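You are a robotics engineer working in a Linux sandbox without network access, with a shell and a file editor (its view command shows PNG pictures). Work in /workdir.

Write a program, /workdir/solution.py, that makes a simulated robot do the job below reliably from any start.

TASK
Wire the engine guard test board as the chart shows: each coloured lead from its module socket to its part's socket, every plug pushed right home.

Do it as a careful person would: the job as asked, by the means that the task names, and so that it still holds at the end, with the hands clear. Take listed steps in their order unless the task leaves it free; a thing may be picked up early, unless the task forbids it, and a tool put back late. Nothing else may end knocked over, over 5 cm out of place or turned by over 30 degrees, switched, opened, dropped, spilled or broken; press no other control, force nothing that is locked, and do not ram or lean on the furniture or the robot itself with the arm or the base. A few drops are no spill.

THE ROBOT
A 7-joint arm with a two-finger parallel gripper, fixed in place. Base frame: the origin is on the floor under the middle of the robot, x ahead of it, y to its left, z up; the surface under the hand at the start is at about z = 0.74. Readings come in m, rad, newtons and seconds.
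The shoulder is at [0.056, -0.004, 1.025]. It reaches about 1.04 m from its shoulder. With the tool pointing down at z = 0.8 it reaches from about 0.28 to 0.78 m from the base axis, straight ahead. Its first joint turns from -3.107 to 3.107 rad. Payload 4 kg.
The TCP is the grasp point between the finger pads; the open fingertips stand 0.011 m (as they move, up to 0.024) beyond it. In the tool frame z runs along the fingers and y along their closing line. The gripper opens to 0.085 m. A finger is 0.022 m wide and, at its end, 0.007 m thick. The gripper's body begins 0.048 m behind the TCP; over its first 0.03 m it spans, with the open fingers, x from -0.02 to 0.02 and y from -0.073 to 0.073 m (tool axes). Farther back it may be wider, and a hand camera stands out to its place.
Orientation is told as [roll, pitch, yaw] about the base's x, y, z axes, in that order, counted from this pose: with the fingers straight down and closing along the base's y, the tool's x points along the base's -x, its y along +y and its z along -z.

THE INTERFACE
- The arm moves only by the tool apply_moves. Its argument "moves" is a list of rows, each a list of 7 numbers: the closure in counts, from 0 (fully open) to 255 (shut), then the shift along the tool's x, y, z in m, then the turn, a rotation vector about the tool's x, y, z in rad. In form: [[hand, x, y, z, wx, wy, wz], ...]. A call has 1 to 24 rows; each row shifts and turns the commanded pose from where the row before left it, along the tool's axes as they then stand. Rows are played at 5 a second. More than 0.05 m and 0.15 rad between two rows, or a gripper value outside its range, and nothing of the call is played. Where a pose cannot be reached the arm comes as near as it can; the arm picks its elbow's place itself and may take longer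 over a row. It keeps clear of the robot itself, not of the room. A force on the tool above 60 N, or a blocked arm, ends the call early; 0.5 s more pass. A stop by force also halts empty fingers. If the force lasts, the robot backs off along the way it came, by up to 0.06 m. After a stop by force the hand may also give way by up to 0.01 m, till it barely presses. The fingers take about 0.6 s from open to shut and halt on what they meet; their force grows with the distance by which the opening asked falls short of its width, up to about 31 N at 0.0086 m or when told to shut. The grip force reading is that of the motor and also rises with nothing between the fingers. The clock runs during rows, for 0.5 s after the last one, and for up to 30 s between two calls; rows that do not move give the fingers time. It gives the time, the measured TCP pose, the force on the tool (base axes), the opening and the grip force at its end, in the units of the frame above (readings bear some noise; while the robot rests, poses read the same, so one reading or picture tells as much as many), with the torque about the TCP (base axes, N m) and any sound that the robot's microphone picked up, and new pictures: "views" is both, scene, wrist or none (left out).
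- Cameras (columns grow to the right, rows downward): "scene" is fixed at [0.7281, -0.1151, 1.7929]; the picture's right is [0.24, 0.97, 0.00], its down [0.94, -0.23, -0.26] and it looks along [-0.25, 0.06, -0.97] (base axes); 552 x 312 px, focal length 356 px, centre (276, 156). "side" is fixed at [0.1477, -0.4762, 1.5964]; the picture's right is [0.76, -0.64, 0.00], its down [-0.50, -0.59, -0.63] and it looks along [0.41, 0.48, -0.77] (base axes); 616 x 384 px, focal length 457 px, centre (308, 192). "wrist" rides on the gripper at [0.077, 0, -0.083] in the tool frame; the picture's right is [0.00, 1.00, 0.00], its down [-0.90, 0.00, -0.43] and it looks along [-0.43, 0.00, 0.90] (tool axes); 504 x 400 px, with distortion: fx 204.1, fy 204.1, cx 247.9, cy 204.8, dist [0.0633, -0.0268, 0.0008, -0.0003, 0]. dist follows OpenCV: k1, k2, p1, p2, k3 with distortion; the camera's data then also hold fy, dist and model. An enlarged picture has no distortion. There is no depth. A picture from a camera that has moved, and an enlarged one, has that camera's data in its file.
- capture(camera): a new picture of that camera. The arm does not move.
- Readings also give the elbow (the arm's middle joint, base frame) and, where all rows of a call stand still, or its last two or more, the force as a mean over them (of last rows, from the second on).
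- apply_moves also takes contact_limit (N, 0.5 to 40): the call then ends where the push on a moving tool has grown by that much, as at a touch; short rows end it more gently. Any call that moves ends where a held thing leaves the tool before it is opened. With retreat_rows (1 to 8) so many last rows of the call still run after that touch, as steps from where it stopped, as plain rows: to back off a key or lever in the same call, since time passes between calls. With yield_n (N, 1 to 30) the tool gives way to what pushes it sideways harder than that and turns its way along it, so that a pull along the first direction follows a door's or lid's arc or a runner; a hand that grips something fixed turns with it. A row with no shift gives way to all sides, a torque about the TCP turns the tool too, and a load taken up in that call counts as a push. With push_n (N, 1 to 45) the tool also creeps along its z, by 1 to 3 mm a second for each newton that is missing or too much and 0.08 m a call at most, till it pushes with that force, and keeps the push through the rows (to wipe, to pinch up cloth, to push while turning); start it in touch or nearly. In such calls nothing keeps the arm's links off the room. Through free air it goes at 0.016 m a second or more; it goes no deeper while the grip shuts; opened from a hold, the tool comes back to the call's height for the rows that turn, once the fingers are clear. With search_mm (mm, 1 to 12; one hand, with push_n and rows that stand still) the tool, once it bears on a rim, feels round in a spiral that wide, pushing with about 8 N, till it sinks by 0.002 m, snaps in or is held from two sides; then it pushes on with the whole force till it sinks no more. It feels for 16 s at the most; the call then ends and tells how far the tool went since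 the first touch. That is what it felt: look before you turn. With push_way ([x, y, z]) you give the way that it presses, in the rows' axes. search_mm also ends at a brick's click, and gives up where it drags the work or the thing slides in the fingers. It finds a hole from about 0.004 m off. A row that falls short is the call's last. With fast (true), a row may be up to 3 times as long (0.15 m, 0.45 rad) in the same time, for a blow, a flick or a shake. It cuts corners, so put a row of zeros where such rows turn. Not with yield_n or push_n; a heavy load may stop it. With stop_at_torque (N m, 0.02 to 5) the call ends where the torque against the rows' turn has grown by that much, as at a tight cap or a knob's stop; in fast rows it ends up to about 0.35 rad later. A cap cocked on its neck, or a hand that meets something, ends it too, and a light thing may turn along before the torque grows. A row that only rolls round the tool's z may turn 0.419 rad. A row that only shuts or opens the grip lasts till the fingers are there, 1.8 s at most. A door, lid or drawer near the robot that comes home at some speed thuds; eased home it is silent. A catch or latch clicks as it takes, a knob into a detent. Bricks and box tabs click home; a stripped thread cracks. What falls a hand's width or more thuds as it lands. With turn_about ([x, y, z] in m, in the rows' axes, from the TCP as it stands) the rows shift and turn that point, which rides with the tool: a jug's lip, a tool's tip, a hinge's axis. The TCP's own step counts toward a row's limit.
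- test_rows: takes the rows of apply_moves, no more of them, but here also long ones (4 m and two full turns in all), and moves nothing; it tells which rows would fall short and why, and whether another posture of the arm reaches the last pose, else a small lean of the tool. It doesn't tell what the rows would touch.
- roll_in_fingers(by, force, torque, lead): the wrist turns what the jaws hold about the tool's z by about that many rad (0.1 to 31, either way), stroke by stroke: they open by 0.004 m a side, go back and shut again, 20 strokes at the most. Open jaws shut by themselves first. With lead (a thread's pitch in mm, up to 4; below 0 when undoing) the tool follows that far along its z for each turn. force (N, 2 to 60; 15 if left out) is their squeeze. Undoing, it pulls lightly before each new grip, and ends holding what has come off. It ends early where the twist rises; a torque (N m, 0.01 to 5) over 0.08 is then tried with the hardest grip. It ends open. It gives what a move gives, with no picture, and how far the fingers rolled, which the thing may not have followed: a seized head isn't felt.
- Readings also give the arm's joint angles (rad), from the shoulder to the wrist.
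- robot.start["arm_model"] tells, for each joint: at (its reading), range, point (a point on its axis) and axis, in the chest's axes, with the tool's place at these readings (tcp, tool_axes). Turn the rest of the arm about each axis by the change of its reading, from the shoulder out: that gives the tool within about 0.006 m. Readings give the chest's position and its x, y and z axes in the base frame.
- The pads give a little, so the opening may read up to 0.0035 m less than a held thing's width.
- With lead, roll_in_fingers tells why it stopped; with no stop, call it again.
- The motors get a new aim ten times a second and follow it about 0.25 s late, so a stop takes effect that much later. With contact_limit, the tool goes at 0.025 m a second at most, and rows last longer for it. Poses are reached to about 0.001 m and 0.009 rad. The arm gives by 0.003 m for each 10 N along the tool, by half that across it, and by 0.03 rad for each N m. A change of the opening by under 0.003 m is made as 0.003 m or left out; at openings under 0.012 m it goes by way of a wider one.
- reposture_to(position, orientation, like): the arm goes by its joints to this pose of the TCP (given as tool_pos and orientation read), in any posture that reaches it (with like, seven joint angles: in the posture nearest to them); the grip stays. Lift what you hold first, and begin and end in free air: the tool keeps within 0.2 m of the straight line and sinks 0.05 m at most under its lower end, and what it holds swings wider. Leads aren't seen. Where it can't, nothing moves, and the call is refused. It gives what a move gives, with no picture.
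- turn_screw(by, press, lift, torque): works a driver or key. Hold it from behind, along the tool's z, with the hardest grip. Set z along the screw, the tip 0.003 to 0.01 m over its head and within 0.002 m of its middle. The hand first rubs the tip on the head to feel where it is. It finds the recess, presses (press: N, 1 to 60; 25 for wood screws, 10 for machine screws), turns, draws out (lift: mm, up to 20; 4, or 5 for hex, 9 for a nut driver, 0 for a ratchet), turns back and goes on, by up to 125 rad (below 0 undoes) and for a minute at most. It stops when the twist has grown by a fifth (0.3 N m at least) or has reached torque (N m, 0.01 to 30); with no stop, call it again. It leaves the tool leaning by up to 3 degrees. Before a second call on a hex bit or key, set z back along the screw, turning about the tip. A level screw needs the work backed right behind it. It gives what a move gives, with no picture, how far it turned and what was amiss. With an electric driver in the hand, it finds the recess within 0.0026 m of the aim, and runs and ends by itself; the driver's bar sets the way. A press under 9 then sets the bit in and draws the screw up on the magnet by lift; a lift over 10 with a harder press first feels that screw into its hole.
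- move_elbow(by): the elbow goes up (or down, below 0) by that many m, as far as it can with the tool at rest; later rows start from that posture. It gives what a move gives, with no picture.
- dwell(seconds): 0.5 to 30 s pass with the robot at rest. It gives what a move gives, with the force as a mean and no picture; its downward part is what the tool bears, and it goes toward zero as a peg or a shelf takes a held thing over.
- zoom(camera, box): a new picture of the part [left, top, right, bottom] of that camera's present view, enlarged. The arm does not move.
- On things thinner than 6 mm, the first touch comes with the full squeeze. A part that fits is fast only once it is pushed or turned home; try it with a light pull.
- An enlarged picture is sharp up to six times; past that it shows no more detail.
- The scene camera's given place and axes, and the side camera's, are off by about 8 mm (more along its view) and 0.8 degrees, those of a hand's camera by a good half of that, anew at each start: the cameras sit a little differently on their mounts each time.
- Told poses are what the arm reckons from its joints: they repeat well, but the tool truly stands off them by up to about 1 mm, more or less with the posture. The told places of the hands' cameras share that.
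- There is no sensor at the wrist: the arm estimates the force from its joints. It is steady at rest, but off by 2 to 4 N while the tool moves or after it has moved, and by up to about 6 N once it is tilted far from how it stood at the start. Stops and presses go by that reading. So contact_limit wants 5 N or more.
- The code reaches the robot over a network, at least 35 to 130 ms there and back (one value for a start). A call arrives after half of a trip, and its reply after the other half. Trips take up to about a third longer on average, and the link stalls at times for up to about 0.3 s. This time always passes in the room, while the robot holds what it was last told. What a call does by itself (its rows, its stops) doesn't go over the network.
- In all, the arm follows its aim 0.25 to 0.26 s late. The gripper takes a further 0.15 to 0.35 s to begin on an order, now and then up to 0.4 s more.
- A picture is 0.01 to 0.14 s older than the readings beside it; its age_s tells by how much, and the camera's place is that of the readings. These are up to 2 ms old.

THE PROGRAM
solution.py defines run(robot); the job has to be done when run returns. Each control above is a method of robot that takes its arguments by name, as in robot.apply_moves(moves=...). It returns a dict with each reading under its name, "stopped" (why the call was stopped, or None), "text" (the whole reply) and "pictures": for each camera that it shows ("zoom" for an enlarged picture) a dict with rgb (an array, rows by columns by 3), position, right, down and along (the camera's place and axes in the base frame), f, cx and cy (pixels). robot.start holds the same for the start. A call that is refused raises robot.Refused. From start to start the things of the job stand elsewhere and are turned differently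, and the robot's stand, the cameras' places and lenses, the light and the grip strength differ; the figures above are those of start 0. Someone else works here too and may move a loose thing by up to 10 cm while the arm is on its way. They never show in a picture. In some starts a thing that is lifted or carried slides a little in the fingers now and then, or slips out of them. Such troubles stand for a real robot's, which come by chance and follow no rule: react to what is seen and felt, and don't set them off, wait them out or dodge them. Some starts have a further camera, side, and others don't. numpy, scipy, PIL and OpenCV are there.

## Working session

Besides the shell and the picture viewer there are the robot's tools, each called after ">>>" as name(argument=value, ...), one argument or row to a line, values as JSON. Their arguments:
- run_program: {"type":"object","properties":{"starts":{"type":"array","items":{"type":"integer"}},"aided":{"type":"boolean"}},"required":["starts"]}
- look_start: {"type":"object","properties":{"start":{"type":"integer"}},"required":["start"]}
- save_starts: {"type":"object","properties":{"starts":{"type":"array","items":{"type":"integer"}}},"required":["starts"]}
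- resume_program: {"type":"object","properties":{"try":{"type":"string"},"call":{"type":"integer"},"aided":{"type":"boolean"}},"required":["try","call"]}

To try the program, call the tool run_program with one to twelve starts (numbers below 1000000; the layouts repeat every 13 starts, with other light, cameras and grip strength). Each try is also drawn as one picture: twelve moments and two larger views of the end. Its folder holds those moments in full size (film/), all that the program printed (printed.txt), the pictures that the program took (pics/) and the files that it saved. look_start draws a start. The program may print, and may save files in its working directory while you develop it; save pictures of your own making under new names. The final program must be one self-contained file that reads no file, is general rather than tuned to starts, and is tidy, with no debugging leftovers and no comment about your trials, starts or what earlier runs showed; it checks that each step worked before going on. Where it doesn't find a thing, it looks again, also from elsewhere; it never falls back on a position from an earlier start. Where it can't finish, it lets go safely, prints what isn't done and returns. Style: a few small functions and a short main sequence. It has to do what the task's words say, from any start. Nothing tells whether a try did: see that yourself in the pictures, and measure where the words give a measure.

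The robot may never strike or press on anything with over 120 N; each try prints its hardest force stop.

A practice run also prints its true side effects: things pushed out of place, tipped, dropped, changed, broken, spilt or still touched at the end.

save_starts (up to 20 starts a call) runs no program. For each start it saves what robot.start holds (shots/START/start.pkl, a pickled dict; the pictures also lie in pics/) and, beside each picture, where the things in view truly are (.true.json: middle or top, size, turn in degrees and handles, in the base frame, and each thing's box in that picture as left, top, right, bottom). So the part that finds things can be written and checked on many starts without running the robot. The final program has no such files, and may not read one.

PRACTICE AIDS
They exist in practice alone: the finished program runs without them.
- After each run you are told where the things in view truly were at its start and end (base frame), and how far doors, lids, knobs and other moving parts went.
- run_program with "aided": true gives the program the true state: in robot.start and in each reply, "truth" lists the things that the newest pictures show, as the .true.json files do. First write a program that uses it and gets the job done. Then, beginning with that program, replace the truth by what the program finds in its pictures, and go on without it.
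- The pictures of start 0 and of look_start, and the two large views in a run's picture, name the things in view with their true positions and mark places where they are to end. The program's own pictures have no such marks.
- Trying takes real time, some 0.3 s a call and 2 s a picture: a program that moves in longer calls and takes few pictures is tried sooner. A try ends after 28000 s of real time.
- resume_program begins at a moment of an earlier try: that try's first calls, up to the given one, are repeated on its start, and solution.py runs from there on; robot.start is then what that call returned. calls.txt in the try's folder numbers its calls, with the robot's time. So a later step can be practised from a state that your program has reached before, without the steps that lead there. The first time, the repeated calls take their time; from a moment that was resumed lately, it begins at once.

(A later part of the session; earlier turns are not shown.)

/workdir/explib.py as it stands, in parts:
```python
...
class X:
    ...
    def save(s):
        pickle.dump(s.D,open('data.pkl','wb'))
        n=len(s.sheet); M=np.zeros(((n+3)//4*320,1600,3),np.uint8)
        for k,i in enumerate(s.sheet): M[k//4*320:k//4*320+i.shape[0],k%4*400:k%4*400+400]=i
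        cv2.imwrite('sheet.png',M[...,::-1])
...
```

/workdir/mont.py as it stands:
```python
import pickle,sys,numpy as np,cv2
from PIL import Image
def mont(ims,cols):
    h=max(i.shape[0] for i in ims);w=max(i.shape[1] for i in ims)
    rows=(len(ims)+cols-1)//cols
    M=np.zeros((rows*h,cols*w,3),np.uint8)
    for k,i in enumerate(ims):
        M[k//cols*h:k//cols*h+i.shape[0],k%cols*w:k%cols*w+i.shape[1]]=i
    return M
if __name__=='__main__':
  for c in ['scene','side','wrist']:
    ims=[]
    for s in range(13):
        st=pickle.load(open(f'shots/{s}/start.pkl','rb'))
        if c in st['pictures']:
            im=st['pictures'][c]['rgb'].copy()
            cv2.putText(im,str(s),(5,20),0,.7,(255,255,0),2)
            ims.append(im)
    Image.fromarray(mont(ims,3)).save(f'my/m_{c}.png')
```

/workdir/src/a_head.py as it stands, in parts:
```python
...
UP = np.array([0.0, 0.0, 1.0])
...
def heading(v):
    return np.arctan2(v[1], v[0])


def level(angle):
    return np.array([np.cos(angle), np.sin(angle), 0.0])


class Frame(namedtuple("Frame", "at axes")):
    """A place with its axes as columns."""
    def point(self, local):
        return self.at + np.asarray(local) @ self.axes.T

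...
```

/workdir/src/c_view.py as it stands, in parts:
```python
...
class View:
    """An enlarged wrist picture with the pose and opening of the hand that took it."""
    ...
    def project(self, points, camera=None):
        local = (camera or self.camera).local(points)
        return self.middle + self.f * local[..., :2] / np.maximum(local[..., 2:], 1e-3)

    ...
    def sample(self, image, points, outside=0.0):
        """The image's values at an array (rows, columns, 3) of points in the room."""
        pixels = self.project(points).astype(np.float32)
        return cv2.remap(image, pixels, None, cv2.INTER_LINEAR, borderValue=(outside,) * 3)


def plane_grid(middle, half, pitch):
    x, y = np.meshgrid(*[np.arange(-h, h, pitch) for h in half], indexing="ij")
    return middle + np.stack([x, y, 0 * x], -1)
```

>>> run_program(
  starts=[0,1,2,3,5,6],
  aided=true,
)

```text
start 0: the program ran to its end; ended at 134 s after 100 calls; force stops 0; side effects: none; picture: runs/006_start0/film.png
truly, at the start (base frame, m): green test lead middle [0.416, 0.11, 0.745]; green test plug middle [0.324, 0.171, 0.747], turned 17.0 degrees; green test plug middle [0.407, 0.061, 0.746], turned -127.0 degrees; black test lead middle [0.642, 0.21, 0.761]; black test plug middle [0.589, 0.177, 0.77], turned 90.0 degrees; black test plug middle [0.632, 0.145, 0.748], turned -84.0 degrees; blue test lead middle [0.694, 0.256, 0.752]; blue test plug middle [0.673, 0.177, 0.77], turned 90.0 degrees; blue test plug middle [0.715, 0.177, 0.77], turned 90.0 degrees; yellow test lead middle [0.526, -0.376, 0.752]; yellow test plug middle [0.505, -0.297, 0.77], turned -90.0 degrees; yellow test plug middle [0.547, -0.297, 0.77], turned -90.0 degrees; red test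 lead middle [0.597, -0.317, 0.765]; red test plug middle [0.589, -0.268, 0.769], turned 75.0 degrees; red test plug middle [0.631, -0.297, 0.77], turned -90.0 degrees; white test lead middle [0.715, -0.365, 0.751]
truly, at the end (base frame, m): green test lead middle [0.416, 0.11, 0.745]; green test plug middle [0.324, 0.171, 0.747], turned 17.0 degrees; green test plug middle [0.407, 0.061, 0.746], turned -127.0 degrees; black test lead middle [0.642, 0.21, 0.761]; black test plug middle [0.589, 0.177, 0.77], turned 90.0 degrees; black test plug middle [0.632, 0.145, 0.748], turned -84.0 degrees; blue test lead middle [0.694, 0.256, 0.752]; blue test plug middle [0.673, 0.177, 0.77], turned 90.0 degrees; blue test plug middle [0.715, 0.177, 0.77], turned 90.0 degrees; yellow test lead middle [0.526, -0.376, 0.752]; yellow test plug middle [0.505, -0.297, 0.77], turned -90.0 degrees; yellow test plug middle [0.547, -0.297, 0.77], turned -90.0 degrees; red test lead middle [0.597, -0.317, 0.765]; red test plug middle [0.589, -0.268, 0.769], turned 75.0 degrees; red test plug middle [0.631, -0.297, 0.77], turned -90.0 degrees; white test lead middle [0.715, -0.365, 0.751]
6, 0.764, 1.89, -0.559, 0.862, 0.609] [ 0.5   0.09  0.76  0.03 -0.56  0.11  0.54] 0.58 None
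go True [ 0.386 -0.282  0.848] [-0.164, 0.649, 0.826, 1.871, -0.602, 0.892, 0.66] [ 0.53  0.11  0.83  0.02 -0.6   0.14  0.59] 0.6 None
go True [ 0.528 -0.289  0.848] [-0.15, 0.848, 0.756, 1.424, -0.611, 1.11, 0.51] [ 0.39  0.09  0.76  0.03 -0.61  0.12  0.47] 1.01 None
go True [ 0.47  -0.207  0.848] [0.024, 0.682, 0.77, 1.772, -0.581, 0.929, 0.59] [ 0.48  0.09  0.77  0.03 -0.58  0.12  0.54] 0.71 None
go True [ 0.427 -0.286  0.848] [-0.161, 0.703, 0.794, 1.751, -0.6, 0.949, 0.611] [ 0.49  0.1   0.79  0.03 -0.6   0.13  0.56] 0.72 None
go True [ 0.611 -0.29   0.848] [-0.18, 0.988, 0.724, 1.08, -0.618, 1.274, 0.398] [ 0.29  0.07  0.72  0.03 -0.62  0.1   0.36] 0.82 None
go True [ 0.549 -0.211  0.848] [0.002, 0.806, 0.737, 1.501, -0.595, 1.061, 0.513] [ 0.4   0.08  0.74  0.03 -0.6   0.12  0.47] 0.98 None
go True [ 0.511 -0.294  0.848] [-0.159, 0.826, 0.756, 1.471, -0.599, 1.084, 0.524] [ 0.4   0.09  0.76  0.03 -0.59  0.12  0.48] 1.0 None
go True [ 0.569 -0.261  0.848] [-0.106, 0.89, 0.742, 1.319, -0.611, 1.162, 0.469] [ 0.36  0.08  0.74  0.03 -0.61  0.12  0.43] 0.96 None
go True [ 0.506 -0.183  0.848] [0.073, 0.716, 0.752, 1.698, -0.581, 0.956, 0.553] [ 0.45  0.09  0.75  0.03 -0.58  0.12  0.52] 0.79 None
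go True [ 0.469 -0.266  0.848] [-0.108, 0.737, 0.768, 1.667, -0.593, 0.986, 0.579] [ 0.46  0.1   0.77  0.03 -0.59  0.13  0.52] 0.81 None
go True [0.387 0.056 0.848] [0.67, 0.422, 0.661, 2.178, -0.422, 0.668, 0.429] [ 0.49  0.04  0.66  0.03 -0.43  0.05  0.46] 0.3 None
go True [0.292 0.083 0.848] [0.89, 0.26, 0.675, 2.431, -0.333, 0.527, 0.34] [ 0.54  0.02  0.68  0.03 -0.34  0.03  0.4 ] 0.05 None
go True [0.305 0.002 0.848] [0.632, 0.271, 0.757, 2.436, -0.356, 0.536, 0.438] [ 0.6   0.03  0.76  0.03 -0.35  0.04  0.45] 0.04 None
go True [0.612 0.138 0.848] [0.559, 0.848, 0.611, 1.34, -0.503, 1.108, 0.333] [ 0.31  0.04  0.61  0.04 -0.5   0.07  0.36] 0.96 None
go True [0.514 0.162 0.848] [0.714, 0.679, 0.588, 1.682, -0.449, 0.916, 0.363] [ 0.36  0.04  0.59  0.03 -0.44  0.06  0.4 ] 0.8 None
go True [0.535 0.074 0.848] [0.548, 0.688, 0.635, 1.691, -0.496, 0.93, 0.424] [ 0.39  0.05  0.64  0.03 -0.5   0.08  0.43] 0.79 None
go True [0.306 0.159 0.848] [1.044, 0.342, 0.595, 2.297, -0.347, 0.583, 0.3] [ 0.47  0.02  0.6   0.03 -0.35  0.03  0.39] 0.19 None
go True [0.209 0.153 0.848] [1.274, 0.192, 0.56, 2.517, -0.222, 0.476, 0.117] [ 0.47 -0.    0.56  0.03 -0.22  0.01  0.28] -0.04 None

start 1: the program ran to its end; ended at 134 s after 100 calls; force stops 0; side effects: none; picture: runs/006_start1/film.png
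truly, at the start (base frame, m): green test lead middle [0.427, 0.249, 0.751]; green test plug middle [0.371, 0.213, 0.746], turned -48.0 degrees; green test plug middle [0.436, 0.191, 0.747], turned 98.0 degrees; black test lead middle [0.59, 0.282, 0.786]; black test plug middle [0.579, 0.232, 0.746], turned 90.0 degrees; black test plug middle [0.645, 0.233, 0.747], turned 87.0 degrees; blue test lead middle [0.714, 0.366, 0.749]; blue test plug middle [0.673, 0.277, 0.77], turned 90.0 degrees; blue test plug middle [0.756, 0.309, 0.747], turned 46.0 degrees; yellow test lead middle [0.486, -0.25, 0.748]; yellow test plug middle [0.422, -0.157, 0.747], turned -59.0 degrees; yellow test plug middle [0.547, -0.197, 0.77], turned -90.0 degrees; red test lead middle [0.632, -0.242, 0.762]; red test plug middle [0.589, -0.197, 0.77], turned -90.0 degrees; red test plug middle [0.645, -0.161, 0.747], turned -119.0 degrees; white test lead middle [0.694, -0.275, 0.752]
truly, at the end (base frame, m): green test lead middle [0.427, 0.249, 0.751]; green test plug middle [0.371, 0.213, 0.746], turned -48.0 degrees; green test plug middle [0.436, 0.191, 0.747], turned 98.0 degrees; black test lead middle [0.59, 0.282, 0.786]; black test plug middle [0.579, 0.232, 0.746], turned 90.0 degrees; black test plug middle [0.645, 0.233, 0.747], turned 87.0 degrees; blue test lead middle [0.714, 0.366, 0.749]; blue test plug middle [0.673, 0.277, 0.77], turned 90.0 degrees; blue test plug middle [0.756, 0.309, 0.747], turned 46.0 degrees; yellow test lead middle [0.486, -0.25, 0.748]; yellow test plug middle [0.422, -0.157, 0.747], turned -59.0 degrees; yellow test plug middle [0.547, -0.197, 0.77], turned -90.0 degrees; red test lead middle [0.632, -0.242, 0.762]; red test plug middle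 [0.589, -0.197, 0.77], turned -90.0 degrees; red test plug middle [0.645, -0.161, 0.747], turned -119.0 degrees; white test lead middle [0.694, -0.275, 0.752]
98 -0.159  0.845] [0.218, 0.463, 1.075, 2.33, -0.656, 0.693, 0.874] [ 0.78  0.15  1.08  0.03 -0.65  0.16  0.78] 0.15 None
go True [0.413 0.177 0.845] [1.028, 0.585, 0.812, 1.991, -0.588, 0.808, 0.531] [ 0.56  0.09  0.81  0.04 -0.59  0.12  0.59] 0.5 None
go True [0.314 0.18  0.845] [1.237, 0.433, 0.829, 2.253, -0.534, 0.66, 0.504] [ 0.62  0.07  0.83  0.04 -0.54  0.09  0.59] 0.24 None
go True [0.348 0.103 0.845] [1.011, 0.435, 0.876, 2.264, -0.545, 0.663, 0.562] [ 0.66  0.09  0.88  0.04 -0.54  0.09  0.62] 0.22 None
go True [0.349 0.197 0.845] [1.19, 0.503, 0.81, 2.133, -0.55, 0.728, 0.506] [ 0.59  0.08  0.81  0.04 -0.55  0.1   0.59] 0.35 None
go True [0.252 0.188 0.845] [1.435, 0.342, 0.834, 2.386, -0.483, 0.567, 0.436] [ 0.66  0.06  0.83  0.04 -0.48  0.07  0.56] 0.11 None
go True [0.292 0.117 0.845] [1.173, 0.347, 0.895, 2.4, -0.499, 0.581, 0.515] [ 0.7   0.07  0.9   0.04 -0.5   0.08  0.6 ] 0.09 None
go True [0.555 0.219 0.845] [0.831, 0.838, 0.763, 1.464, -0.62, 1.089, 0.435] [ 0.41  0.09  0.76  0.04 -0.62  0.12  0.48] 1.03 None
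go True [0.456 0.227 0.845] [1.014, 0.688, 0.778, 1.782, -0.597, 0.927, 0.496] [ 0.49  0.09  0.78  0.04 -0.6   0.12  0.54] 0.7 None
go True [0.489 0.144 0.845] [0.853, 0.691, 0.824, 1.806, -0.628, 0.922, 0.548] [ 0.52  0.11  0.82  0.04 -0.63  0.14  0.58] 0.69 None
go True [0.621 0.221 0.845] [0.717, 0.963, 0.763, 1.178, -0.642, 1.239, 0.37] [ 0.34  0.08  0.76  0.05 -0.64  0.11  0.4 ] 0.88 None
go True [0.521 0.233 0.845] [0.913, 0.794, 0.773, 1.566, -0.616, 1.035, 0.457] [ 0.44  0.09  0.77  0.04 -0.61  0.12  0.5 ] 0.93 None
go True [0.552 0.148 0.845] [0.757, 0.801, 0.812, 1.578, -0.646, 1.045, 0.506] [ 0.46  0.1   0.81  0.04 -0.65  0.14  0.53] 0.92 None
go True [0.649 0.264 0.845] [0.696, 1.056, 0.757, 0.946, -0.661, 1.346, 0.295] [ 0.27  0.06  0.76  0.05 -0.66  0.1   0.33] 0.56 None
go True [0.549 0.271 0.845] [0.902, 0.873, 0.763, 1.388, -0.623, 1.129, 0.41] [ 0.39  0.08  0.76  0.05 -0.62  0.12  0.46] 0.99 None
go True [0.584 0.187 0.845] [0.756, 0.878, 0.792, 1.395, -0.646, 1.14, 0.445] [ 0.41  0.09  0.79  0.04 -0.65  0.13  0.48] 1.0 None
go True [0.752 0.304 0.829] [0.611, 1.197, 0.756, 0.654, -0.745, 1.241, 0.22] [ 0.19  0.03  0.76  0.07 -0.74  0.07  0.25] 0.16 None
go True [0.632 0.304 0.845] [0.766, 1.054, 0.754, 0.942, -0.656, 1.346, 0.29] [ 0.27  0.05  0.75  0.06 -0.66  0.09  0.33] 0.54 None
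go True [0.667 0.219 0.845] [0.623, 1.052, 0.749, 0.951, -0.653, 1.34, 0.311] [ 0.27  0.06  0.75  0.05 -0.65  0.09  0.33] 0.57 None

start 2: the program ran to its end; ended at 134 s after 100 calls; force stops 0; side effects: none; picture: runs/006_start2/film.png
truly, at the start (base frame, m): green test lead middle [0.537, 0.253, 0.751]; green test plug middle [0.487, 0.186, 0.746], turned -35.0 degrees; green test plug middle [0.597, 0.227, 0.77], turned 90.0 degrees; black test lead middle [0.693, 0.254, 0.758]; black test plug middle [0.639, 0.227, 0.77], turned 90.0 degrees; black test plug middle [0.67, 0.189, 0.748], turned -75.0 degrees; blue test lead middle [0.702, 0.266, 0.759]; blue test plug middle [0.709, 0.184, 0.752], turned 93.0 degrees; blue test plug middle [0.765, 0.227, 0.77], turned 90.0 degrees; yellow test lead middle [0.514, -0.285, 0.752]; yellow test plug middle [0.432, -0.301, 0.747], turned -34.0 degrees; yellow test plug middle [0.491, -0.194, 0.746], turned -106.0 degrees; red test lead middle [0.66, -0.326, 0.752]; red test plug middle [0.639, -0.247, 0.77], turned -90.0 degrees; red test plug middle [0.681, -0.247, 0.77], turned -90.0 degrees; white test lead middle [0.771, -0.306, 0.754]
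truly, at the end (base frame, m): green test lead middle [0.537, 0.253, 0.751]; green test plug middle [0.487, 0.186, 0.746], turned -35.0 degrees; green test plug middle [0.597, 0.227, 0.77], turned 90.0 degrees; black test lead middle [0.693, 0.254, 0.758]; black test plug middle [0.639, 0.227, 0.77], turned 90.0 degrees; black test plug middle [0.67, 0.189, 0.748], turned -75.0 degrees; blue test lead middle [0.702, 0.266, 0.759]; blue test plug middle [0.709, 0.184, 0.752], turned 93.0 degrees; blue test plug middle [0.765, 0.227, 0.77], turned 90.0 degrees; yellow test lead middle [0.514, -0.285, 0.752]; yellow test plug middle [0.432, -0.301, 0.747], turned -34.0 degrees; yellow test plug middle [0.491, -0.194, 0.746], turned -106.0 degrees; red test lead middle [0.66, -0.326, 0.752]; red test plug middle [0.639, -0.247, 0.77], turned -90.0 degrees; red test plug middle [0.681, -0.247, 0.77], turned -90.0 degrees; white test lead middle [0.771, -0.306, 0.754]
0.378 -0.195  0.859] [0.038, 0.511, 0.824, 2.047, -0.527, 0.803, 0.621] [ 0.58  0.09  0.82  0.02 -0.53  0.1   0.56] 0.43 None
go True [0.693 0.182 0.859] [0.487, 1.04, 0.59, 0.853, -0.508, 1.363, 0.209] [ 0.2   0.02  0.59  0.05 -0.5   0.04  0.24] 0.41 None
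go True [0.594 0.204 0.859] [0.668, 0.833, 0.593, 1.316, -0.475, 1.129, 0.297] [ 0.3   0.04  0.59  0.04 -0.47  0.06  0.34] 0.93 None
go True [0.618 0.114 0.859] [0.508, 0.838, 0.602, 1.314, -0.485, 1.14, 0.325] [ 0.3   0.04  0.6   0.04 -0.49  0.06  0.35] 0.93 None
go True [0.471 0.182 0.859] [0.822, 0.604, 0.611, 1.785, -0.429, 0.888, 0.347] [ 0.4   0.04  0.61  0.03 -0.43  0.06  0.41] 0.7 None
go True [0.371 0.191 0.859] [0.984, 0.442, 0.585, 2.07, -0.361, 0.73, 0.305] [ 0.43  0.03  0.58  0.03 -0.36  0.04  0.38] 0.42 None
go True [0.404 0.109 0.859] [0.806, 0.449, 0.674, 2.082, -0.414, 0.742, 0.389] [ 0.49  0.04  0.67  0.03 -0.42  0.06  0.44] 0.4 None
go True [0.654 0.187 0.859] [0.555, 0.948, 0.592, 1.065, -0.494, 1.26, 0.251] [ 0.25  0.03  0.59  0.05 -0.49  0.05  0.29] 0.76 None
go True [0.554 0.206 0.859] [0.73, 0.759, 0.593, 1.473, -0.464, 1.045, 0.323] [ 0.33  0.04  0.59  0.04 -0.46  0.06  0.37] 1.01 None
go True [0.581 0.118 0.859] [0.579, 0.773, 0.634, 1.468, -0.487, 1.066, 0.356] [ 0.35  0.05  0.63  0.04 -0.48  0.07  0.39] 1.01 None
go True [0.581 0.223 0.859] [0.712, 0.82, 0.59, 1.34, -0.471, 1.117, 0.297] [ 0.3   0.04  0.59  0.04 -0.47  0.06  0.34] 0.94 None
go True [0.481 0.233 0.859] [0.874, 0.654, 0.586, 1.681, -0.435, 0.937, 0.326] [ 0.37  0.04  0.59  0.04 -0.44  0.06  0.38] 0.81 None
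go True [0.514 0.149 0.859] [0.71, 0.66, 0.616, 1.684, -0.445, 0.946, 0.353] [ 0.38  0.05  0.62  0.04 -0.44  0.06  0.41] 0.8 None
go True [0.623 0.223 0.859] [0.644, 0.904, 0.585, 1.159, -0.487, 1.206, 0.272] [ 0.26  0.03  0.58  0.04 -0.49  0.06  0.31] 0.84 None
go True [0.523 0.236 0.859] [0.82, 0.731, 0.592, 1.529, -0.449, 1.021, 0.311] [ 0.34  0.04  0.59  0.04 -0.45  0.06  0.37] 0.96 None
go True [0.554 0.15  0.859] [0.653, 0.726, 0.609, 1.546, -0.464, 1.014, 0.349] [ 0.35  0.04  0.61  0.04 -0.46  0.07  0.39] 0.94 None
go True [0.765 0.229 0.845] [0.492, 1.119, 0.59, 0.733, -0.572, 1.192, 0.194] [ 0.17  0.01  0.59  0.06 -0.56  0.04  0.23] 0.27 None
go True [0.649 0.243 0.859] [0.627, 0.984, 0.597, 0.981, -0.508, 1.304, 0.234] [ 0.23  0.03  0.6   0.05 -0.51  0.05  0.28] 0.62 None
go True [0.677 0.154 0.859] [0.482, 0.984, 0.6, 0.984, -0.51, 1.304, 0.251] [ 0.23  0.03  0.6   0.05 -0.51  0.05  0.28] 0.64 None

start 3: the program ran to its end; ended at 135 s after 100 calls; force stops 0; side effects: none; picture: runs/006_start3/film.png
truly, at the start (base frame, m): green test lead middle [0.541, 0.238, 0.749]; green test plug middle [0.466, 0.188, 0.746], turned 17.0 degrees; green test plug middle [0.535, 0.159, 0.77], turned 57.0 degrees; black test lead middle [0.611, 0.197, 0.766]; black test plug middle [0.597, 0.142, 0.747], turned -94.0 degrees; black test plug middle [0.63, 0.14, 0.75], turned 105.0 degrees; blue test lead middle [0.696, 0.137, 0.787]; blue test plug middle [0.71, 0.138, 0.746], turned -71.0 degrees; blue test plug middle [0.759, 0.126, 0.746], turned 146.0 degrees; yellow test lead middle [0.524, -0.389, 0.748]; yellow test plug middle [0.451, -0.334, 0.747], turned -73.0 degrees; yellow test plug middle [0.547, -0.297, 0.77], turned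 -91.0 degrees; red test lead middle [0.574, -0.327, 0.761]; red test plug middle [0.564, -0.264, 0.746], turned 107.0 degrees; red test plug middle [0.631, -0.297, 0.77], turned -90.0 degrees; white test lead middle [0.687, -0.391, 0.748]
truly, at the end (base frame, m): green test lead middle [0.541, 0.238, 0.749]; green test plug middle [0.466, 0.188, 0.746], turned 17.0 degrees; green test plug middle [0.535, 0.159, 0.77], turned 57.0 degrees; black test lead middle [0.611, 0.197, 0.766]; black test plug middle [0.597, 0.142, 0.747], turned -94.0 degrees; black test plug middle [0.63, 0.14, 0.75], turned 105.0 degrees; blue test lead middle [0.696, 0.137, 0.787]; blue test plug middle [0.71, 0.138, 0.746], turned -71.0 degrees; blue test plug middle [0.759, 0.126, 0.746], turned 146.0 degrees; yellow test lead middle [0.524, -0.389, 0.748]; yellow test plug middle [0.451, -0.334, 0.747], turned -73.0 degrees; yellow test plug middle [0.547, -0.297, 0.77], turned -91.0 degrees; red test lead middle [0.574, -0.327, 0.761]; red test plug middle [0.564, -0.264, 0.746], turned 107.0 degrees; red test plug middle [0.631, -0.297, 0.77], turned -90.0 degrees; white test lead middle [0.687, -0.391, 0.748]
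0.449 -0.264  0.853] [-0.101, 0.702, 0.792, 1.726, -0.592, 0.97, 0.6] [ 0.48  0.1   0.79  0.03 -0.59  0.13  0.54] 0.75 None
go True [0.749 0.121 0.849] [0.339, 1.138, 0.606, 0.66, -0.55, 1.4, 0.183] [ 0.16  0.01  0.61  0.06 -0.54  0.03  0.2 ] 0.19 None
go True [0.648 0.152 0.853] [0.525, 0.922, 0.607, 1.152, -0.513, 1.208, 0.3] [ 0.27  0.04  0.61  0.04 -0.52  0.07  0.32] 0.85 None
go True [0.664 0.06  0.853] [0.375, 0.927, 0.616, 1.147, -0.515, 1.22, 0.318] [ 0.27  0.04  0.62  0.04 -0.52  0.07  0.32] 0.85 None
go True [0.696 0.132 0.853] [0.431, 1.019, 0.609, 0.927, -0.527, 1.321, 0.251] [ 0.22  0.03  0.61  0.05 -0.52  0.06  0.27] 0.52 None
go True [0.599 0.16  0.853] [0.611, 0.831, 0.613, 1.36, -0.497, 1.107, 0.337] [ 0.32  0.04  0.61  0.04 -0.5   0.07  0.36] 0.97 None
go True [0.617 0.069 0.853] [0.459, 0.831, 0.63, 1.365, -0.501, 1.107, 0.354] [ 0.32  0.05  0.63  0.04 -0.49  0.07  0.38] 0.97 None
go True [0.616 0.134 0.853] [0.55, 0.846, 0.613, 1.325, -0.501, 1.124, 0.34] [ 0.31  0.04  0.61  0.04 -0.5   0.07  0.36] 0.94 None
go True [0.518 0.159 0.853] [0.719, 0.679, 0.62, 1.676, -0.473, 0.934, 0.38] [ 0.38  0.05  0.62  0.04 -0.48  0.07  0.42] 0.82 None
go True [0.538 0.07  0.853] [0.543, 0.686, 0.641, 1.67, -0.483, 0.953, 0.414] [ 0.39  0.05  0.64  0.03 -0.48  0.08  0.43] 0.81 None
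go True [0.583 0.136 0.853] [0.599, 0.789, 0.621, 1.452, -0.492, 1.061, 0.358] [ 0.34  0.05  0.62  0.04 -0.49  0.07  0.39] 1.02 None
go True [0.485 0.159 0.853] [0.763, 0.621, 0.623, 1.785, -0.461, 0.881, 0.391] [ 0.4   0.05  0.62  0.04 -0.47  0.07  0.43] 0.7 None
go True [0.506 0.071 0.853] [0.592, 0.625, 0.654, 1.792, -0.475, 0.881, 0.421] [ 0.42  0.05  0.65  0.04 -0.47  0.07  0.45] 0.7 None
go True [0.521 0.152 0.853] [0.703, 0.686, 0.618, 1.662, -0.466, 0.951, 0.37] [ 0.38  0.05  0.62  0.04 -0.47  0.07  0.41] 0.82 None
go True [0.423 0.169 0.853] [0.871, 0.522, 0.618, 1.972, -0.433, 0.773, 0.389] [ 0.43  0.04  0.62  0.03 -0.44  0.06  0.43] 0.52 None
go True [0.448 0.083 0.853] [0.672, 0.531, 0.656, 1.972, -0.454, 0.789, 0.433] [ 0.46  0.05  0.66  0.03 -0.46  0.07  0.46] 0.51 None
go True [0.453 0.18  0.853] [0.843, 0.585, 0.604, 1.852, -0.426, 0.841, 0.36] [ 0.4   0.04  0.6   0.03 -0.42  0.06  0.42] 0.63 None
go True [0.354 0.187 0.853] [1.026, 0.429, 0.611, 2.126, -0.379, 0.695, 0.332] [ 0.46  0.03  0.61  0.04 -0.38  0.04  0.41] 0.36 None
go True [0.387 0.105 0.853] [0.798, 0.431, 0.653, 2.143, -0.419, 0.693, 0.412] [ 0.48  0.04  0.65  0.03 -0.43  0.05  0.44] 0.34 None

start 5: the program ran to its end; ended at 147 s after 106 calls; force stops 0; side effects: none; picture: runs/006_start5/film.png
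truly, at the start (base frame, m): green test lead middle [0.576, 0.191, 0.754]; green test plug middle [0.534, 0.147, 0.746], turned -104.0 degrees; green test plug middle [0.647, 0.177, 0.77], turned 90.0 degrees; black test lead middle [0.71, 0.256, 0.752]; black test plug middle [0.689, 0.177, 0.77], turned 90.0 degrees; black test plug middle [0.731, 0.177, 0.77], turned 90.0 degrees; blue test lead middle [0.837, 0.183, 0.756]; blue test plug middle [0.79, 0.144, 0.747], turned -86.0 degrees; blue test plug middle [0.842, 0.223, 0.746], turned 123.0 degrees; yellow test lead middle [0.665, -0.307, 0.761]; yellow test plug middle [0.574, -0.307, 0.747], turned -9.0 degrees; yellow test plug middle [0.67, -0.261, 0.746], turned 78.0 degrees; red test lead middle [0.71, -0.376, 0.752]; red test plug middle [0.689, -0.297, 0.77], turned -90.0 degrees; red test plug middle [0.731, -0.297, 0.77], turned -90.0 degrees; white test lead middle [0.853, -0.367, 0.749]
truly, at the end (base frame, m): green test lead middle [0.576, 0.191, 0.754]; green test plug middle [0.534, 0.147, 0.746], turned -104.0 degrees; green test plug middle [0.647, 0.177, 0.77], turned 90.0 degrees; black test lead middle [0.71, 0.256, 0.752]; black test plug middle [0.689, 0.177, 0.77], turned 90.0 degrees; black test plug middle [0.731, 0.177, 0.77], turned 90.0 degrees; blue test lead middle [0.837, 0.183, 0.756]; blue test plug middle [0.79, 0.144, 0.747], turned -86.0 degrees; blue test plug middle [0.842, 0.223, 0.746], turned 123.0 degrees; yellow test lead middle [0.665, -0.307, 0.761]; yellow test plug middle [0.574, -0.307, 0.747], turned -9.0 degrees; yellow test plug middle [0.67, -0.261, 0.746], turned 78.0 degrees; red test lead middle [0.71, -0.376, 0.752]; red test plug middle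 [0.689, -0.297, 0.77], turned -90.0 degrees; red test plug middle [0.731, -0.297, 0.77], turned -90.0 degrees; white test lead middle [0.853, -0.367, 0.749]
89 -0.178  0.856] [0.012, 0.817, 0.634, 1.388, -0.506, 1.093, 0.396] [ 0.33  0.06  0.63  0.03 -0.5   0.08  0.38] 0.97 None
go True [ 0.556 -0.265  0.856] [-0.155, 0.834, 0.644, 1.354, -0.515, 1.124, 0.428] [ 0.33  0.06  0.64  0.03 -0.51  0.08  0.38] 0.96 None
go True [0.677 0.173 0.856] [0.466, 0.984, 0.51, 0.956, -0.44, 1.297, 0.208] [ 0.19  0.01  0.51  0.05 -0.45  0.03  0.24] 0.59 None
go True [0.695 0.08  0.856] [0.342, 0.988, 0.55, 0.969, -0.469, 1.292, 0.236] [ 0.21  0.02  0.55  0.04 -0.47  0.04  0.26] 0.6 None
go True [0.519 0.144 0.856] [0.646, 0.653, 0.536, 1.677, -0.394, 0.923, 0.311] [ 0.33  0.03  0.54  0.03 -0.39  0.04  0.36] 0.8 None
go True [0.42  0.163 0.856] [0.813, 0.496, 0.538, 1.972, -0.358, 0.766, 0.3] [ 0.38  0.02  0.54  0.03 -0.36  0.04  0.36] 0.51 None
go True [0.445 0.078 0.856] [0.606, 0.497, 0.574, 1.981, -0.389, 0.775, 0.368] [ 0.41  0.03  0.57  0.03 -0.4   0.05  0.39] 0.5 None
go True [0.632 0.174 0.856] [0.539, 0.88, 0.51, 1.196, -0.421, 1.166, 0.237] [ 0.24  0.02  0.51  0.04 -0.42  0.04  0.28] 0.87 None
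go True [0.533 0.195 0.856] [0.7, 0.705, 0.515, 1.564, -0.389, 0.979, 0.284] [ 0.3   0.03  0.52  0.04 -0.39  0.04  0.33] 0.92 None
go True [0.558 0.106 0.856] [0.545, 0.709, 0.56, 1.576, -0.429, 0.977, 0.333] [ 0.33  0.04  0.56  0.03 -0.43  0.06  0.36] 0.91 None
go True [0.674 0.175 0.856] [0.475, 0.976, 0.506, 0.976, -0.436, 1.285, 0.209] [ 0.2   0.01  0.51  0.04 -0.44  0.03  0.24] 0.62 None
go True [0.575 0.197 0.856] [0.651, 0.785, 0.522, 1.401, -0.414, 1.065, 0.267] [ 0.28  0.03  0.52  0.03 -0.41  0.05  0.31] 0.98 None
go True [0.599 0.107 0.856] [0.506, 0.789, 0.565, 1.41, -0.447, 1.07, 0.316] [ 0.3   0.04  0.56  0.03 -0.44  0.06  0.34] 0.99 None
go True [0.716 0.175 0.856] [0.412, 1.093, 0.517, 0.707, -0.457, 1.419, 0.157] [ 0.15  0.    0.52  0.06 -0.45  0.02  0.18] 0.22 None
go True [0.617 0.199 0.856] [0.597, 0.871, 0.525, 1.22, -0.429, 1.161, 0.25] [ 0.25  0.03  0.52  0.04 -0.43  0.05  0.29] 0.89 None
go True [0.64  0.108 0.856] [0.454, 0.876, 0.562, 1.223, -0.464, 1.169, 0.295] [ 0.27  0.03  0.56  0.04 -0.47  0.06  0.31] 0.89 None
go True [0.875 0.233 0.829] [0.424, 1.21, 0.525, 0.665, -0.604, 0.833, 0.202] [ 0.14  0.    0.52  0.06 -0.58  0.03  0.25] 0.19 None
go True [0.736 0.246 0.848] [0.49, 1.127, 0.518, 0.656, -0.483, 1.326, 0.141] [ 0.14 -0.01  0.52  0.07 -0.48  0.01  0.18] 0.16 None
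go True [0.761 0.153 0.848] [0.365, 1.129, 0.55, 0.66, -0.515, 1.332, 0.175] [ 0.14  0.    0.55  0.06 -0.51  0.02  0.19] 0.17 None

start 6: the program ran to its end; ended at 137 s after 100 calls; force stops 0; side effects: none; picture: runs/006_start6/film.png
truly, at the start (base frame, m): green test lead middle [0.398, -0.063, 0.748]; green test plug middle [0.331, -0.011, 0.746], turned -94.0 degrees; green test plug middle [0.404, 0.026, 0.747], turned -74.0 degrees; black test lead middle [0.61, 0.206, 0.752]; black test plug middle [0.589, 0.127, 0.77], turned 90.0 degrees; black test plug middle [0.631, 0.127, 0.77], turned 90.0 degrees; blue test lead middle [0.694, 0.206, 0.752]; blue test plug middle [0.673, 0.127, 0.77], turned 90.0 degrees; blue test plug middle [0.715, 0.127, 0.77], turned 90.0 degrees; yellow test lead middle [0.538, -0.379, 0.759]; yellow test plug middle [0.441, -0.358, 0.747], turned 17.0 degrees; yellow test plug middle [0.552, -0.307, 0.747], turned -102.0 degrees; red test lead middle [0.628, -0.372, 0.762]; red test plug middle [0.589, -0.347, 0.77], turned -90.0 degrees; red test plug middle [0.626, -0.311, 0.746], turned 81.0 degrees; white test lead middle [0.678, -0.368, 0.76]
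truly, at the end (base frame, m): green test lead middle [0.398, -0.063, 0.748]; green test plug middle [0.331, -0.011, 0.746], turned -94.0 degrees; green test plug middle [0.404, 0.026, 0.747], turned -74.0 degrees; black test lead middle [0.61, 0.206, 0.752]; black test plug middle [0.589, 0.127, 0.77], turned 90.0 degrees; black test plug middle [0.631, 0.127, 0.77], turned 90.0 degrees; blue test lead middle [0.694, 0.206, 0.752]; blue test plug middle [0.673, 0.127, 0.77], turned 90.0 degrees; blue test plug middle [0.715, 0.127, 0.77], turned 90.0 degrees; yellow test lead middle [0.538, -0.379, 0.759]; yellow test plug middle [0.441, -0.358, 0.747], turned 17.0 degrees; yellow test plug middle [0.552, -0.307, 0.747], turned -102.0 degrees; red test lead middle [0.628, -0.372, 0.762]; red test plug middle [0.589, -0.347, 0.77], turned -90.0 degrees; red test plug middle [0.626, -0.311, 0.746], turned 81.0 degrees; white test lead middle [0.678, -0.368, 0.76]
.524, 0.967, 0.532] [ 0.44  0.08  0.71  0.02 -0.52  0.1   0.47] 0.78 None
go True [ 0.314 -0.009  0.859] [0.496, 0.234, 0.637, 2.388, -0.257, 0.579, 0.309] [ 0.52  0.01  0.64  0.03 -0.26  0.02  0.32] 0.08 None
go False [0.225 0.033 0.859] [0.052, 0.105, -0.045, 2.529, 0.007, 0.515, -0.024] [-0.07 -0.01 -0.04  0.01  0.   -0.    0.01] -0.14 None
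go False [ 0.224 -0.045  0.859] [-0.922, 0.204, -1.047, 2.527, 0.347, 0.543, -0.414] [-0.96  0.11 -1.05 -0.01  0.35  0.03 -0.38] -0.14 None
go True [0.386 0.026 0.859] [-0.557, 0.487, -0.848, 2.145, 0.555, 0.735, -0.6] [-0.65  0.14 -0.85 -0.01  0.56  0.1  -0.56] 0.3 None
go True [0.294 0.062 0.859] [-0.55, 0.344, -0.983, 2.386, 0.51, 0.621, -0.625] [-0.82  0.14 -0.98 -0.01  0.52  0.08 -0.56] 0.05 None
go True [ 0.301 -0.021  0.859] [-0.866, 0.33, -0.935, 2.386, 0.466, 0.607, -0.506] [-0.79  0.13 -0.94 -0.01  0.46  0.06 -0.52] 0.05 None
go True [0.572 0.125 0.859] [-0.19, 0.848, -0.787, 1.459, 0.635, 1.105, -0.515] [-0.43  0.14 -0.79 -0.    0.63  0.13 -0.48] 0.98 None
go True [0.474 0.15  0.859] [-0.194, 0.702, -0.841, 1.789, 0.639, 0.944, -0.616] [-0.55  0.16 -0.84 -0.    0.64  0.14 -0.57] 0.66 None
go True [0.494 0.062 0.859] [-0.384, 0.691, -0.812, 1.785, 0.607, 0.939, -0.567] [-0.53  0.15 -0.81 -0.01  0.61  0.13 -0.54] 0.65 None
go True [0.614 0.125 0.859] [-0.157, 0.915, -0.773, 1.297, 0.641, 1.178, -0.457] [-0.38  0.13 -0.77  0.    0.64  0.12 -0.43] 0.94 None
go True [0.516 0.152 0.859] [-0.171, 0.771, -0.82, 1.646, 0.646, 1.012, -0.578] [-0.5   0.15 -0.82 -0.    0.65  0.14 -0.54] 0.81 None
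go True [0.535 0.063 0.859] [-0.346, 0.754, -0.791, 1.648, 0.616, 1.002, -0.536] [-0.49  0.14 -0.79 -0.    0.62  0.12 -0.51] 0.8 None
go True [0.656 0.125 0.859] [-0.105, 0.991, -0.745, 1.1, 0.641, 1.271, -0.398] [-0.32  0.11 -0.74  0.01  0.65  0.1  -0.37] 0.84 None
go True [0.558 0.153 0.859] [-0.143, 0.838, -0.799, 1.489, 0.641, 1.089, -0.529] [-0.44  0.14 -0.8   0.    0.64  0.13 -0.49] 0.96 None
go True [0.577 0.063 0.859] [-0.305, 0.824, -0.77, 1.491, 0.616, 1.079, -0.485] [-0.43  0.13 -0.77 -0.    0.61  0.12 -0.47] 0.96 None
go True [0.698 0.125 0.859] [-0.051, 1.08, -0.731, 0.869, 0.648, 1.375, -0.323] [-0.25  0.09 -0.73  0.01  0.65  0.08 -0.3 ] 0.5 None
go True [0.601 0.155 0.859] [-0.105, 0.908, -0.775, 1.318, 0.642, 1.169, -0.476] [-0.39  0.13 -0.78  0.    0.64  0.12 -0.44] 0.95 None
go True [0.618 0.064 0.859] [-0.267, 0.897, -0.759, 1.326, 0.627, 1.157, -0.449] [-0.39  0.12 -0.76 -0.    0.62  0.12 -0.43] 0.95 None
```

```bash
cd /workdir; ls runs
```

```text
002_start0
003_start11
003_start7
004_start4
005_start10
006_start0
006_start1
006_start2
006_start3
006_start5
006_start6
```

```bash
cd /workdir; cat > dl.py <<'E'
import glob,pickle,sys,numpy as np,cv2
from PIL import Image
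from mont import mont
src=''.join(open(f).read() for f in sorted(glob.glob('/workdir/src/*.py')))
exec(compile(src,'all','exec'),globals())
open('/tmp/all.py','w').write(src)
def mkview(d):
    v=View.__new__(View)
    for k,x in d.items(): setattr(v,k,Frame(*x) if k in('told','tool','camera') else x)
    return v
def load(run):
    D=pickle.load(open(f'/workdir/runs/{run}/data.pkl','rb'))
    D['board']=Frame(*D['board'])
    for k in('cal','survey'): D[k]=[mkview(v) for v in D[k]]
    D['chart']=mkview(D['chart'])
    D['close']=[(n,p,[mkview(v) for v in vs]) for n,p,vs in D['close']]
    return D
RUNS=['006_start0','006_start1','006_start2','006_start3','006_start5','006_start6','005_start10']
def show(ims,cols,scale=1,name='a'):
    M=mont(ims,cols); M=cv2.resize(M,None,fx=scale,fy=scale,interpolation=cv2.INTER_AREA); Image.fromarray(M).save(f'/workdir/my/{name}.png')
E
python3 -c "
from dl import *
for r in RUNS:
    D=load(r); print(r,np.round(D['board'].at*1000,1),round(heading(D['board'].axes[:,0]),4),np.round(D['err']*1000,1))
D=load('006_start3')
show([v.rgb for v in D['survey']]+[D['chart'].rgb],4,.75)
"
```

```text
006_start0 [609.9 -60.  770.4] 0.001 [-1.6 -2.4 -5.6  3.6 -2.   3.7]
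006_start1 [610.2  39.9 770.7] -0.0006 [ -2.9  -6.4 -10.8  -5.5   3.9  -6. ]
006_start2 [659.6  -9.7 770.1] 0.0 [ 2.3 -3.2  6.5  0.1 -4.1 -0.6]
006_start3 [609.7 -59.9 770.1] 0.0008 [-3.2  0.8  1.1  4.3 -6.   4.9]
006_start5 [710.8 -60.2 770.4] -0.0005 [ 1.3 -1.1  4.1 -2.2  0.2  8.7]
006_start6 [ 610.1 -109.8  770.5] -0.0007 [ 1.4 -4.1  5.7 -3.1 -9.3 -4.2]
005_start10 [ 708.7 -109.1  770.7] 0.0106 [ 3.  -0.8  4.2  1.2  1.9 -8.6]
```

View /workdir/my/a.png

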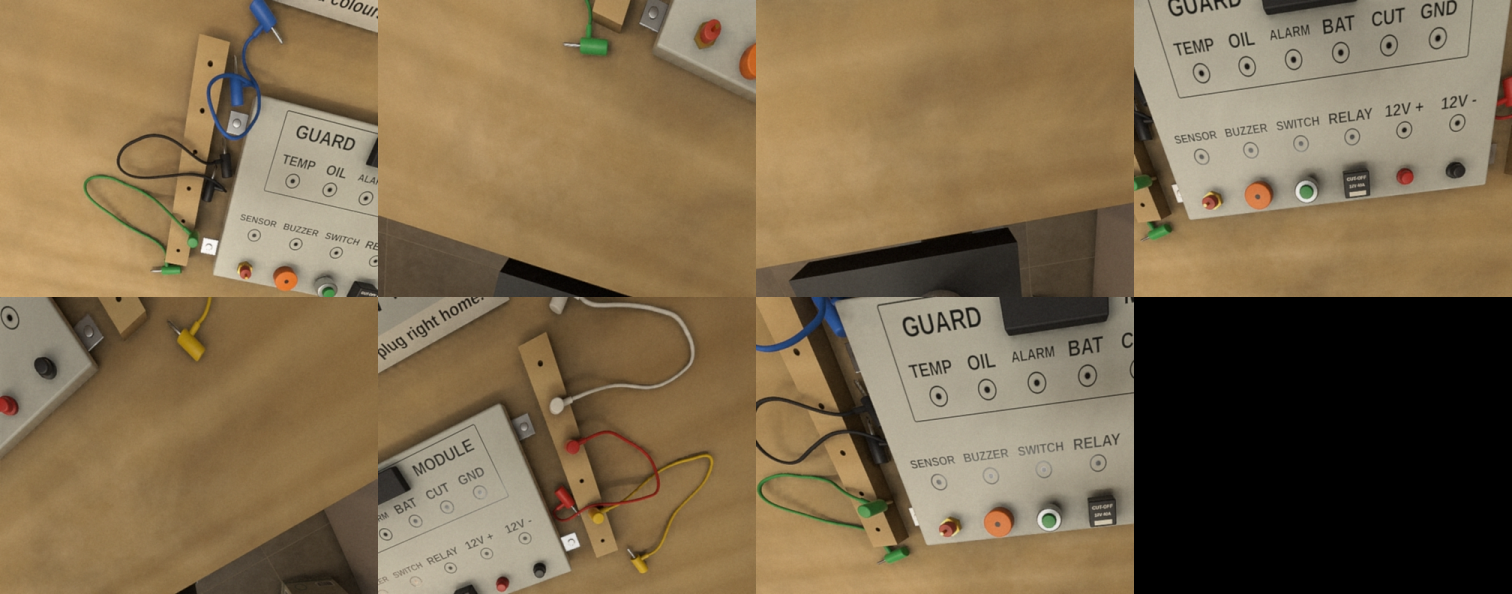

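```bash
cd /workdir; python3 -c "
from dl import *
ims=[]
for r,sel in (('006_start3',['black','green']),('006_start1',['black','white']),('006_start6',['white','yellow']),('006_start2',['blue','white'])):
    D=load(r)
    for n,p,vs in D['close']:
        if n.split()[0] in sel and (p[2]<.76 or n=='white' or r=='006_start3') and not (n[0]=='g' and p[2]<.76): ims+= [v.rgb for v in vs]
print(len(ims))
show(ims,6,.5)
"
```

```text
33
```

View /workdir/my/a.png

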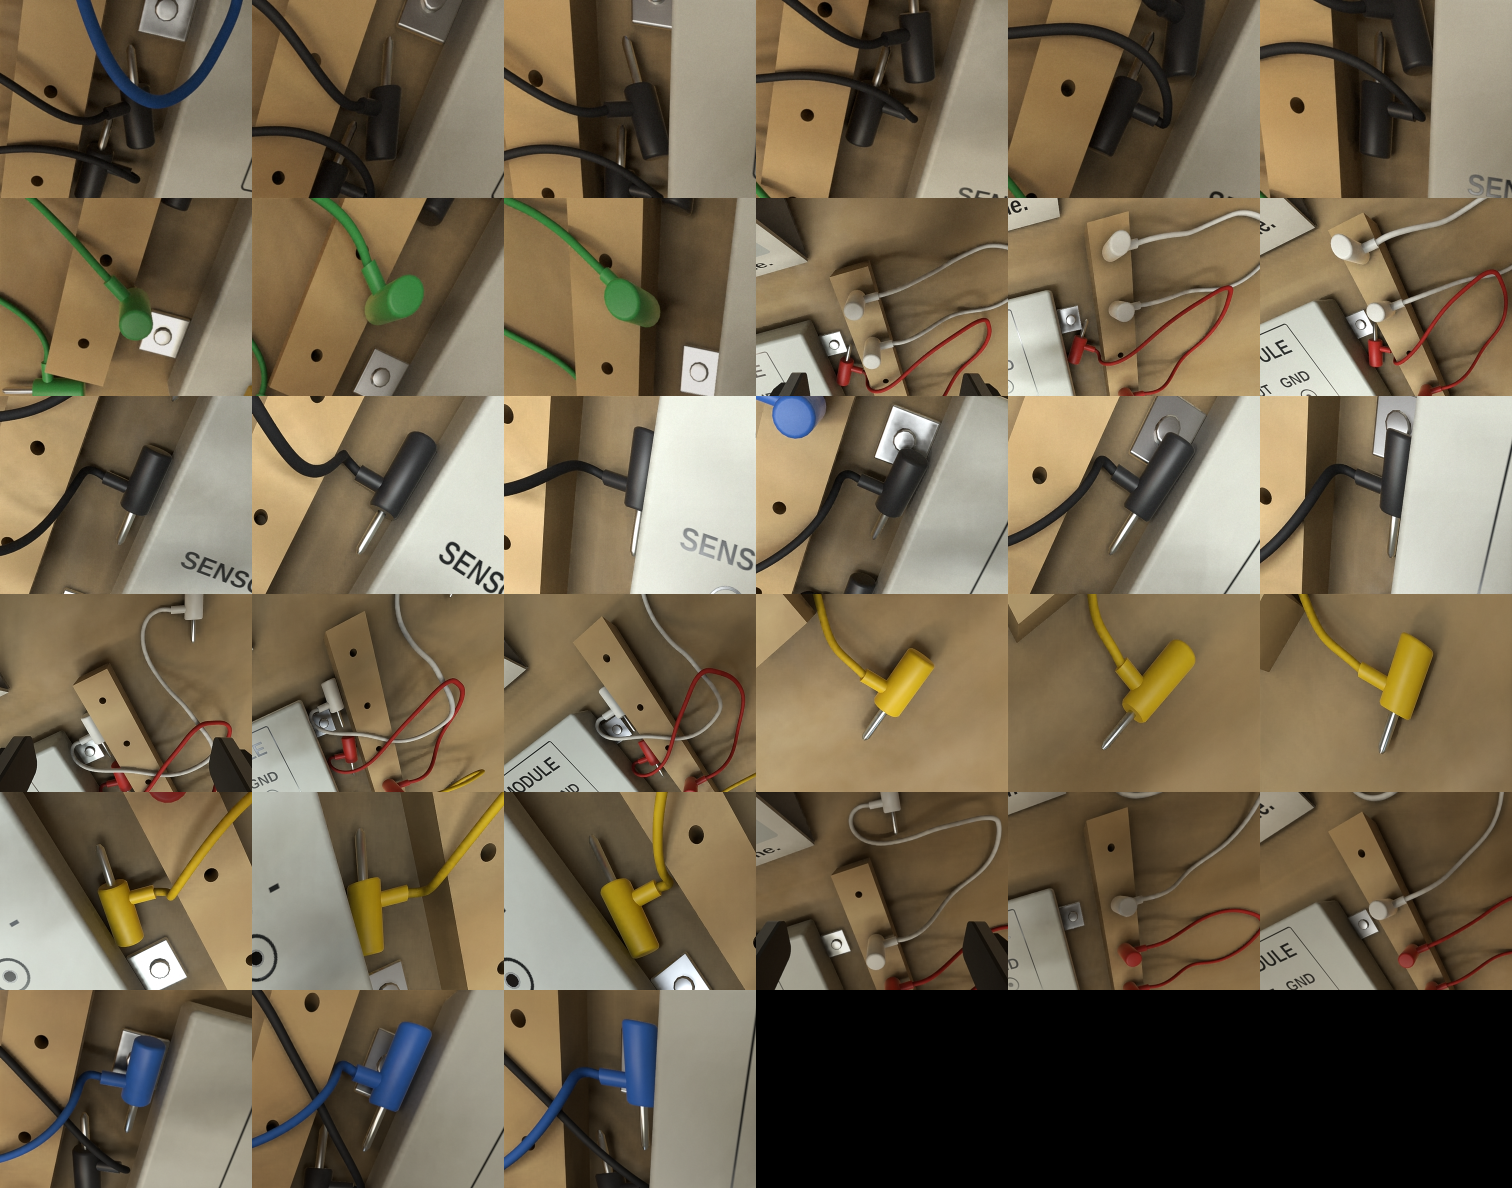

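```bash
cd /workdir; python3 -c "
from dl import *
def hsv(px,g):
    x=(px/g).astype(np.float32).reshape(-1,1,3); return cv2.cvtColor(x,cv2.COLOR_RGB2HSV).reshape(-1,3)
def q(h): return ' '.join(n+str(np.round(np.percentile(h[:,i],[3,50,97]),2 if i else 0).tolist()) for i,n in enumerate('HSV'))
for r in RUNS[:5]:
    D=load(r); b=D['board']
    G=plane_grid(b.point([-.02,0,0]),(.05,.1),.003)
    gs=np.array([np.nanmedian(v.sample(v.rgb.astype(np.float32),G,np.nan).reshape(-1,3),0) for v in D['cal']])
    g=np.median(gs,0); print(r,g.round(),'per view',gs[:,1].round(), 'r/b',(gs[:,0]/gs[:,2]).round(2))
    print('  wood',q(hsv(np.concatenate([v.rgb[::9,::9].reshape(-1,3) for v in (D['survey'][1],)])[:1200],g)))
    for c in ('yellow','black','red','green','blue'):
        px=[]
        for n,p,vs in D['close']:
            if n.startswith(c):
                t=[t for t in D['truth'] if np.allclose(t['centre'],p)][0]
                if t['tilt']>10: continue
                P=np.array(p)-.005*level(np.radians(t['yaw']))+UP*.012
                for v in vs:
                    x,y=v.project(P).astype(int); px.append(v.rgb[y-18:y+18,x-18:x+18].reshape(-1,3))
        if px:
            h=hsv(np.concatenate(px),g); h[:,0]=(h[:,0]+60)%360-60; print('  ',c,q(h))
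"
```

```text
006_start0 [165. 154. 137.] per view [147. 165. 157. 184. 150. 148. 149. 170.] r/b [1.22 1.19 1.21 1.2  1.2  1.2  1.22 1.2 ]
  wood H[30.0, 35.0, 253.0] S[0.01, 0.36, 0.41] V[0.67, 1.1, 1.19]
   yellow H[39.0, 45.0, 47.0] S[0.62, 0.77, 0.92] V[0.59, 0.96, 1.19]
   black H[-33.0, 241.0, 286.0] S[0.02, 0.06, 0.47] V[0.18, 0.34, 0.47]
   red H[-0.0, 2.0, 10.0] S[0.54, 0.71, 0.86] V[0.48, 0.83, 0.95]
   blue H[220.0, 222.0, 228.0] S[0.42, 0.63, 0.71] V[0.42, 0.83, 1.17]
006_start1 [228. 230. 218.] per view [207. 233. 239. 244. 230. 231. 201. 215.] r/b [1.06 1.03 1.04 1.03 1.05 1.04 1.06 1.04]
  wood H[25.0, 34.0, 298.0] S[0.0, 0.34, 0.49] V[0.59, 0.97, 1.04]
   yellow H[39.0, 46.0, 51.0] S[0.6, 0.75, 0.89] V[0.51, 0.97, 1.12]
   red H[-1.0, 2.0, 10.0] S[0.54, 0.7, 0.81] V[0.41, 0.72, 0.94]
   blue H[219.0, 221.0, 225.0] S[0.41, 0.59, 0.71] V[0.45, 0.93, 1.04]
006_start2 [165. 161. 145.] per view [155. 168. 174. 173. 160. 150. 154. 163.] r/b [1.15 1.13 1.14 1.12 1.14 1.13 1.15 1.13]
  wood H[24.0, 35.0, 281.0] S[0.0, 0.36, 0.46] V[0.64, 1.05, 1.16]
   black H[-13.0, 236.0, 268.0] S[0.03, 0.06, 0.45] V[0.16, 0.32, 0.51]
   red H[-0.0, 2.0, 10.0] S[0.56, 0.73, 0.84] V[0.47, 0.73, 0.87]
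   green H[97.0, 132.0, 134.0] S[0.4, 0.49, 0.57] V[0.37, 0.78, 0.86]
   blue H[220.0, 221.0, 226.0] S[0.4, 0.64, 0.72] V[0.38, 0.8, 0.91]
006_start3 [167. 160. 141.] per view [149. 185. 163. 174. 169. 152. 149. 158.] r/b [1.21 1.18 1.19 1.18 1.19 1.19 1.21 1.18]
  wood H[25.0, 35.0, 271.0] S[0.01, 0.36, 0.43] V[0.61, 0.99, 1.09]
   yellow H[39.0, 45.0, 47.0] S[0.61, 0.78, 0.89] V[0.66, 1.04, 1.2]
   red H[-1.0, 2.0, 11.0] S[0.55, 0.7, 0.82] V[0.5, 0.81, 0.9]
   green H[106.0, 132.0, 135.0] S[0.37, 0.49, 0.58] V[0.37, 0.8, 0.89]
006_start5 [158. 159. 147.] per view [150. 175. 151. 183. 161. 152. 156. 161.] r/b [1.08 1.06 1.07 1.06 1.07 1.07 1.09 1.06]
  wood H[29.0, 34.0, 257.0] S[0.01, 0.35, 0.42] V[0.63, 1.0, 1.12]
   black H[-21.0, 230.0, 281.0] S[0.03, 0.07, 0.37] V[0.16, 0.33, 0.5]
   red H[-2.0, 1.0, 9.0] S[0.54, 0.69, 0.83] V[0.42, 0.69, 0.95]
   green H[108.0, 134.0, 137.0] S[0.38, 0.46, 0.57] V[0.4, 0.79, 0.95]
```

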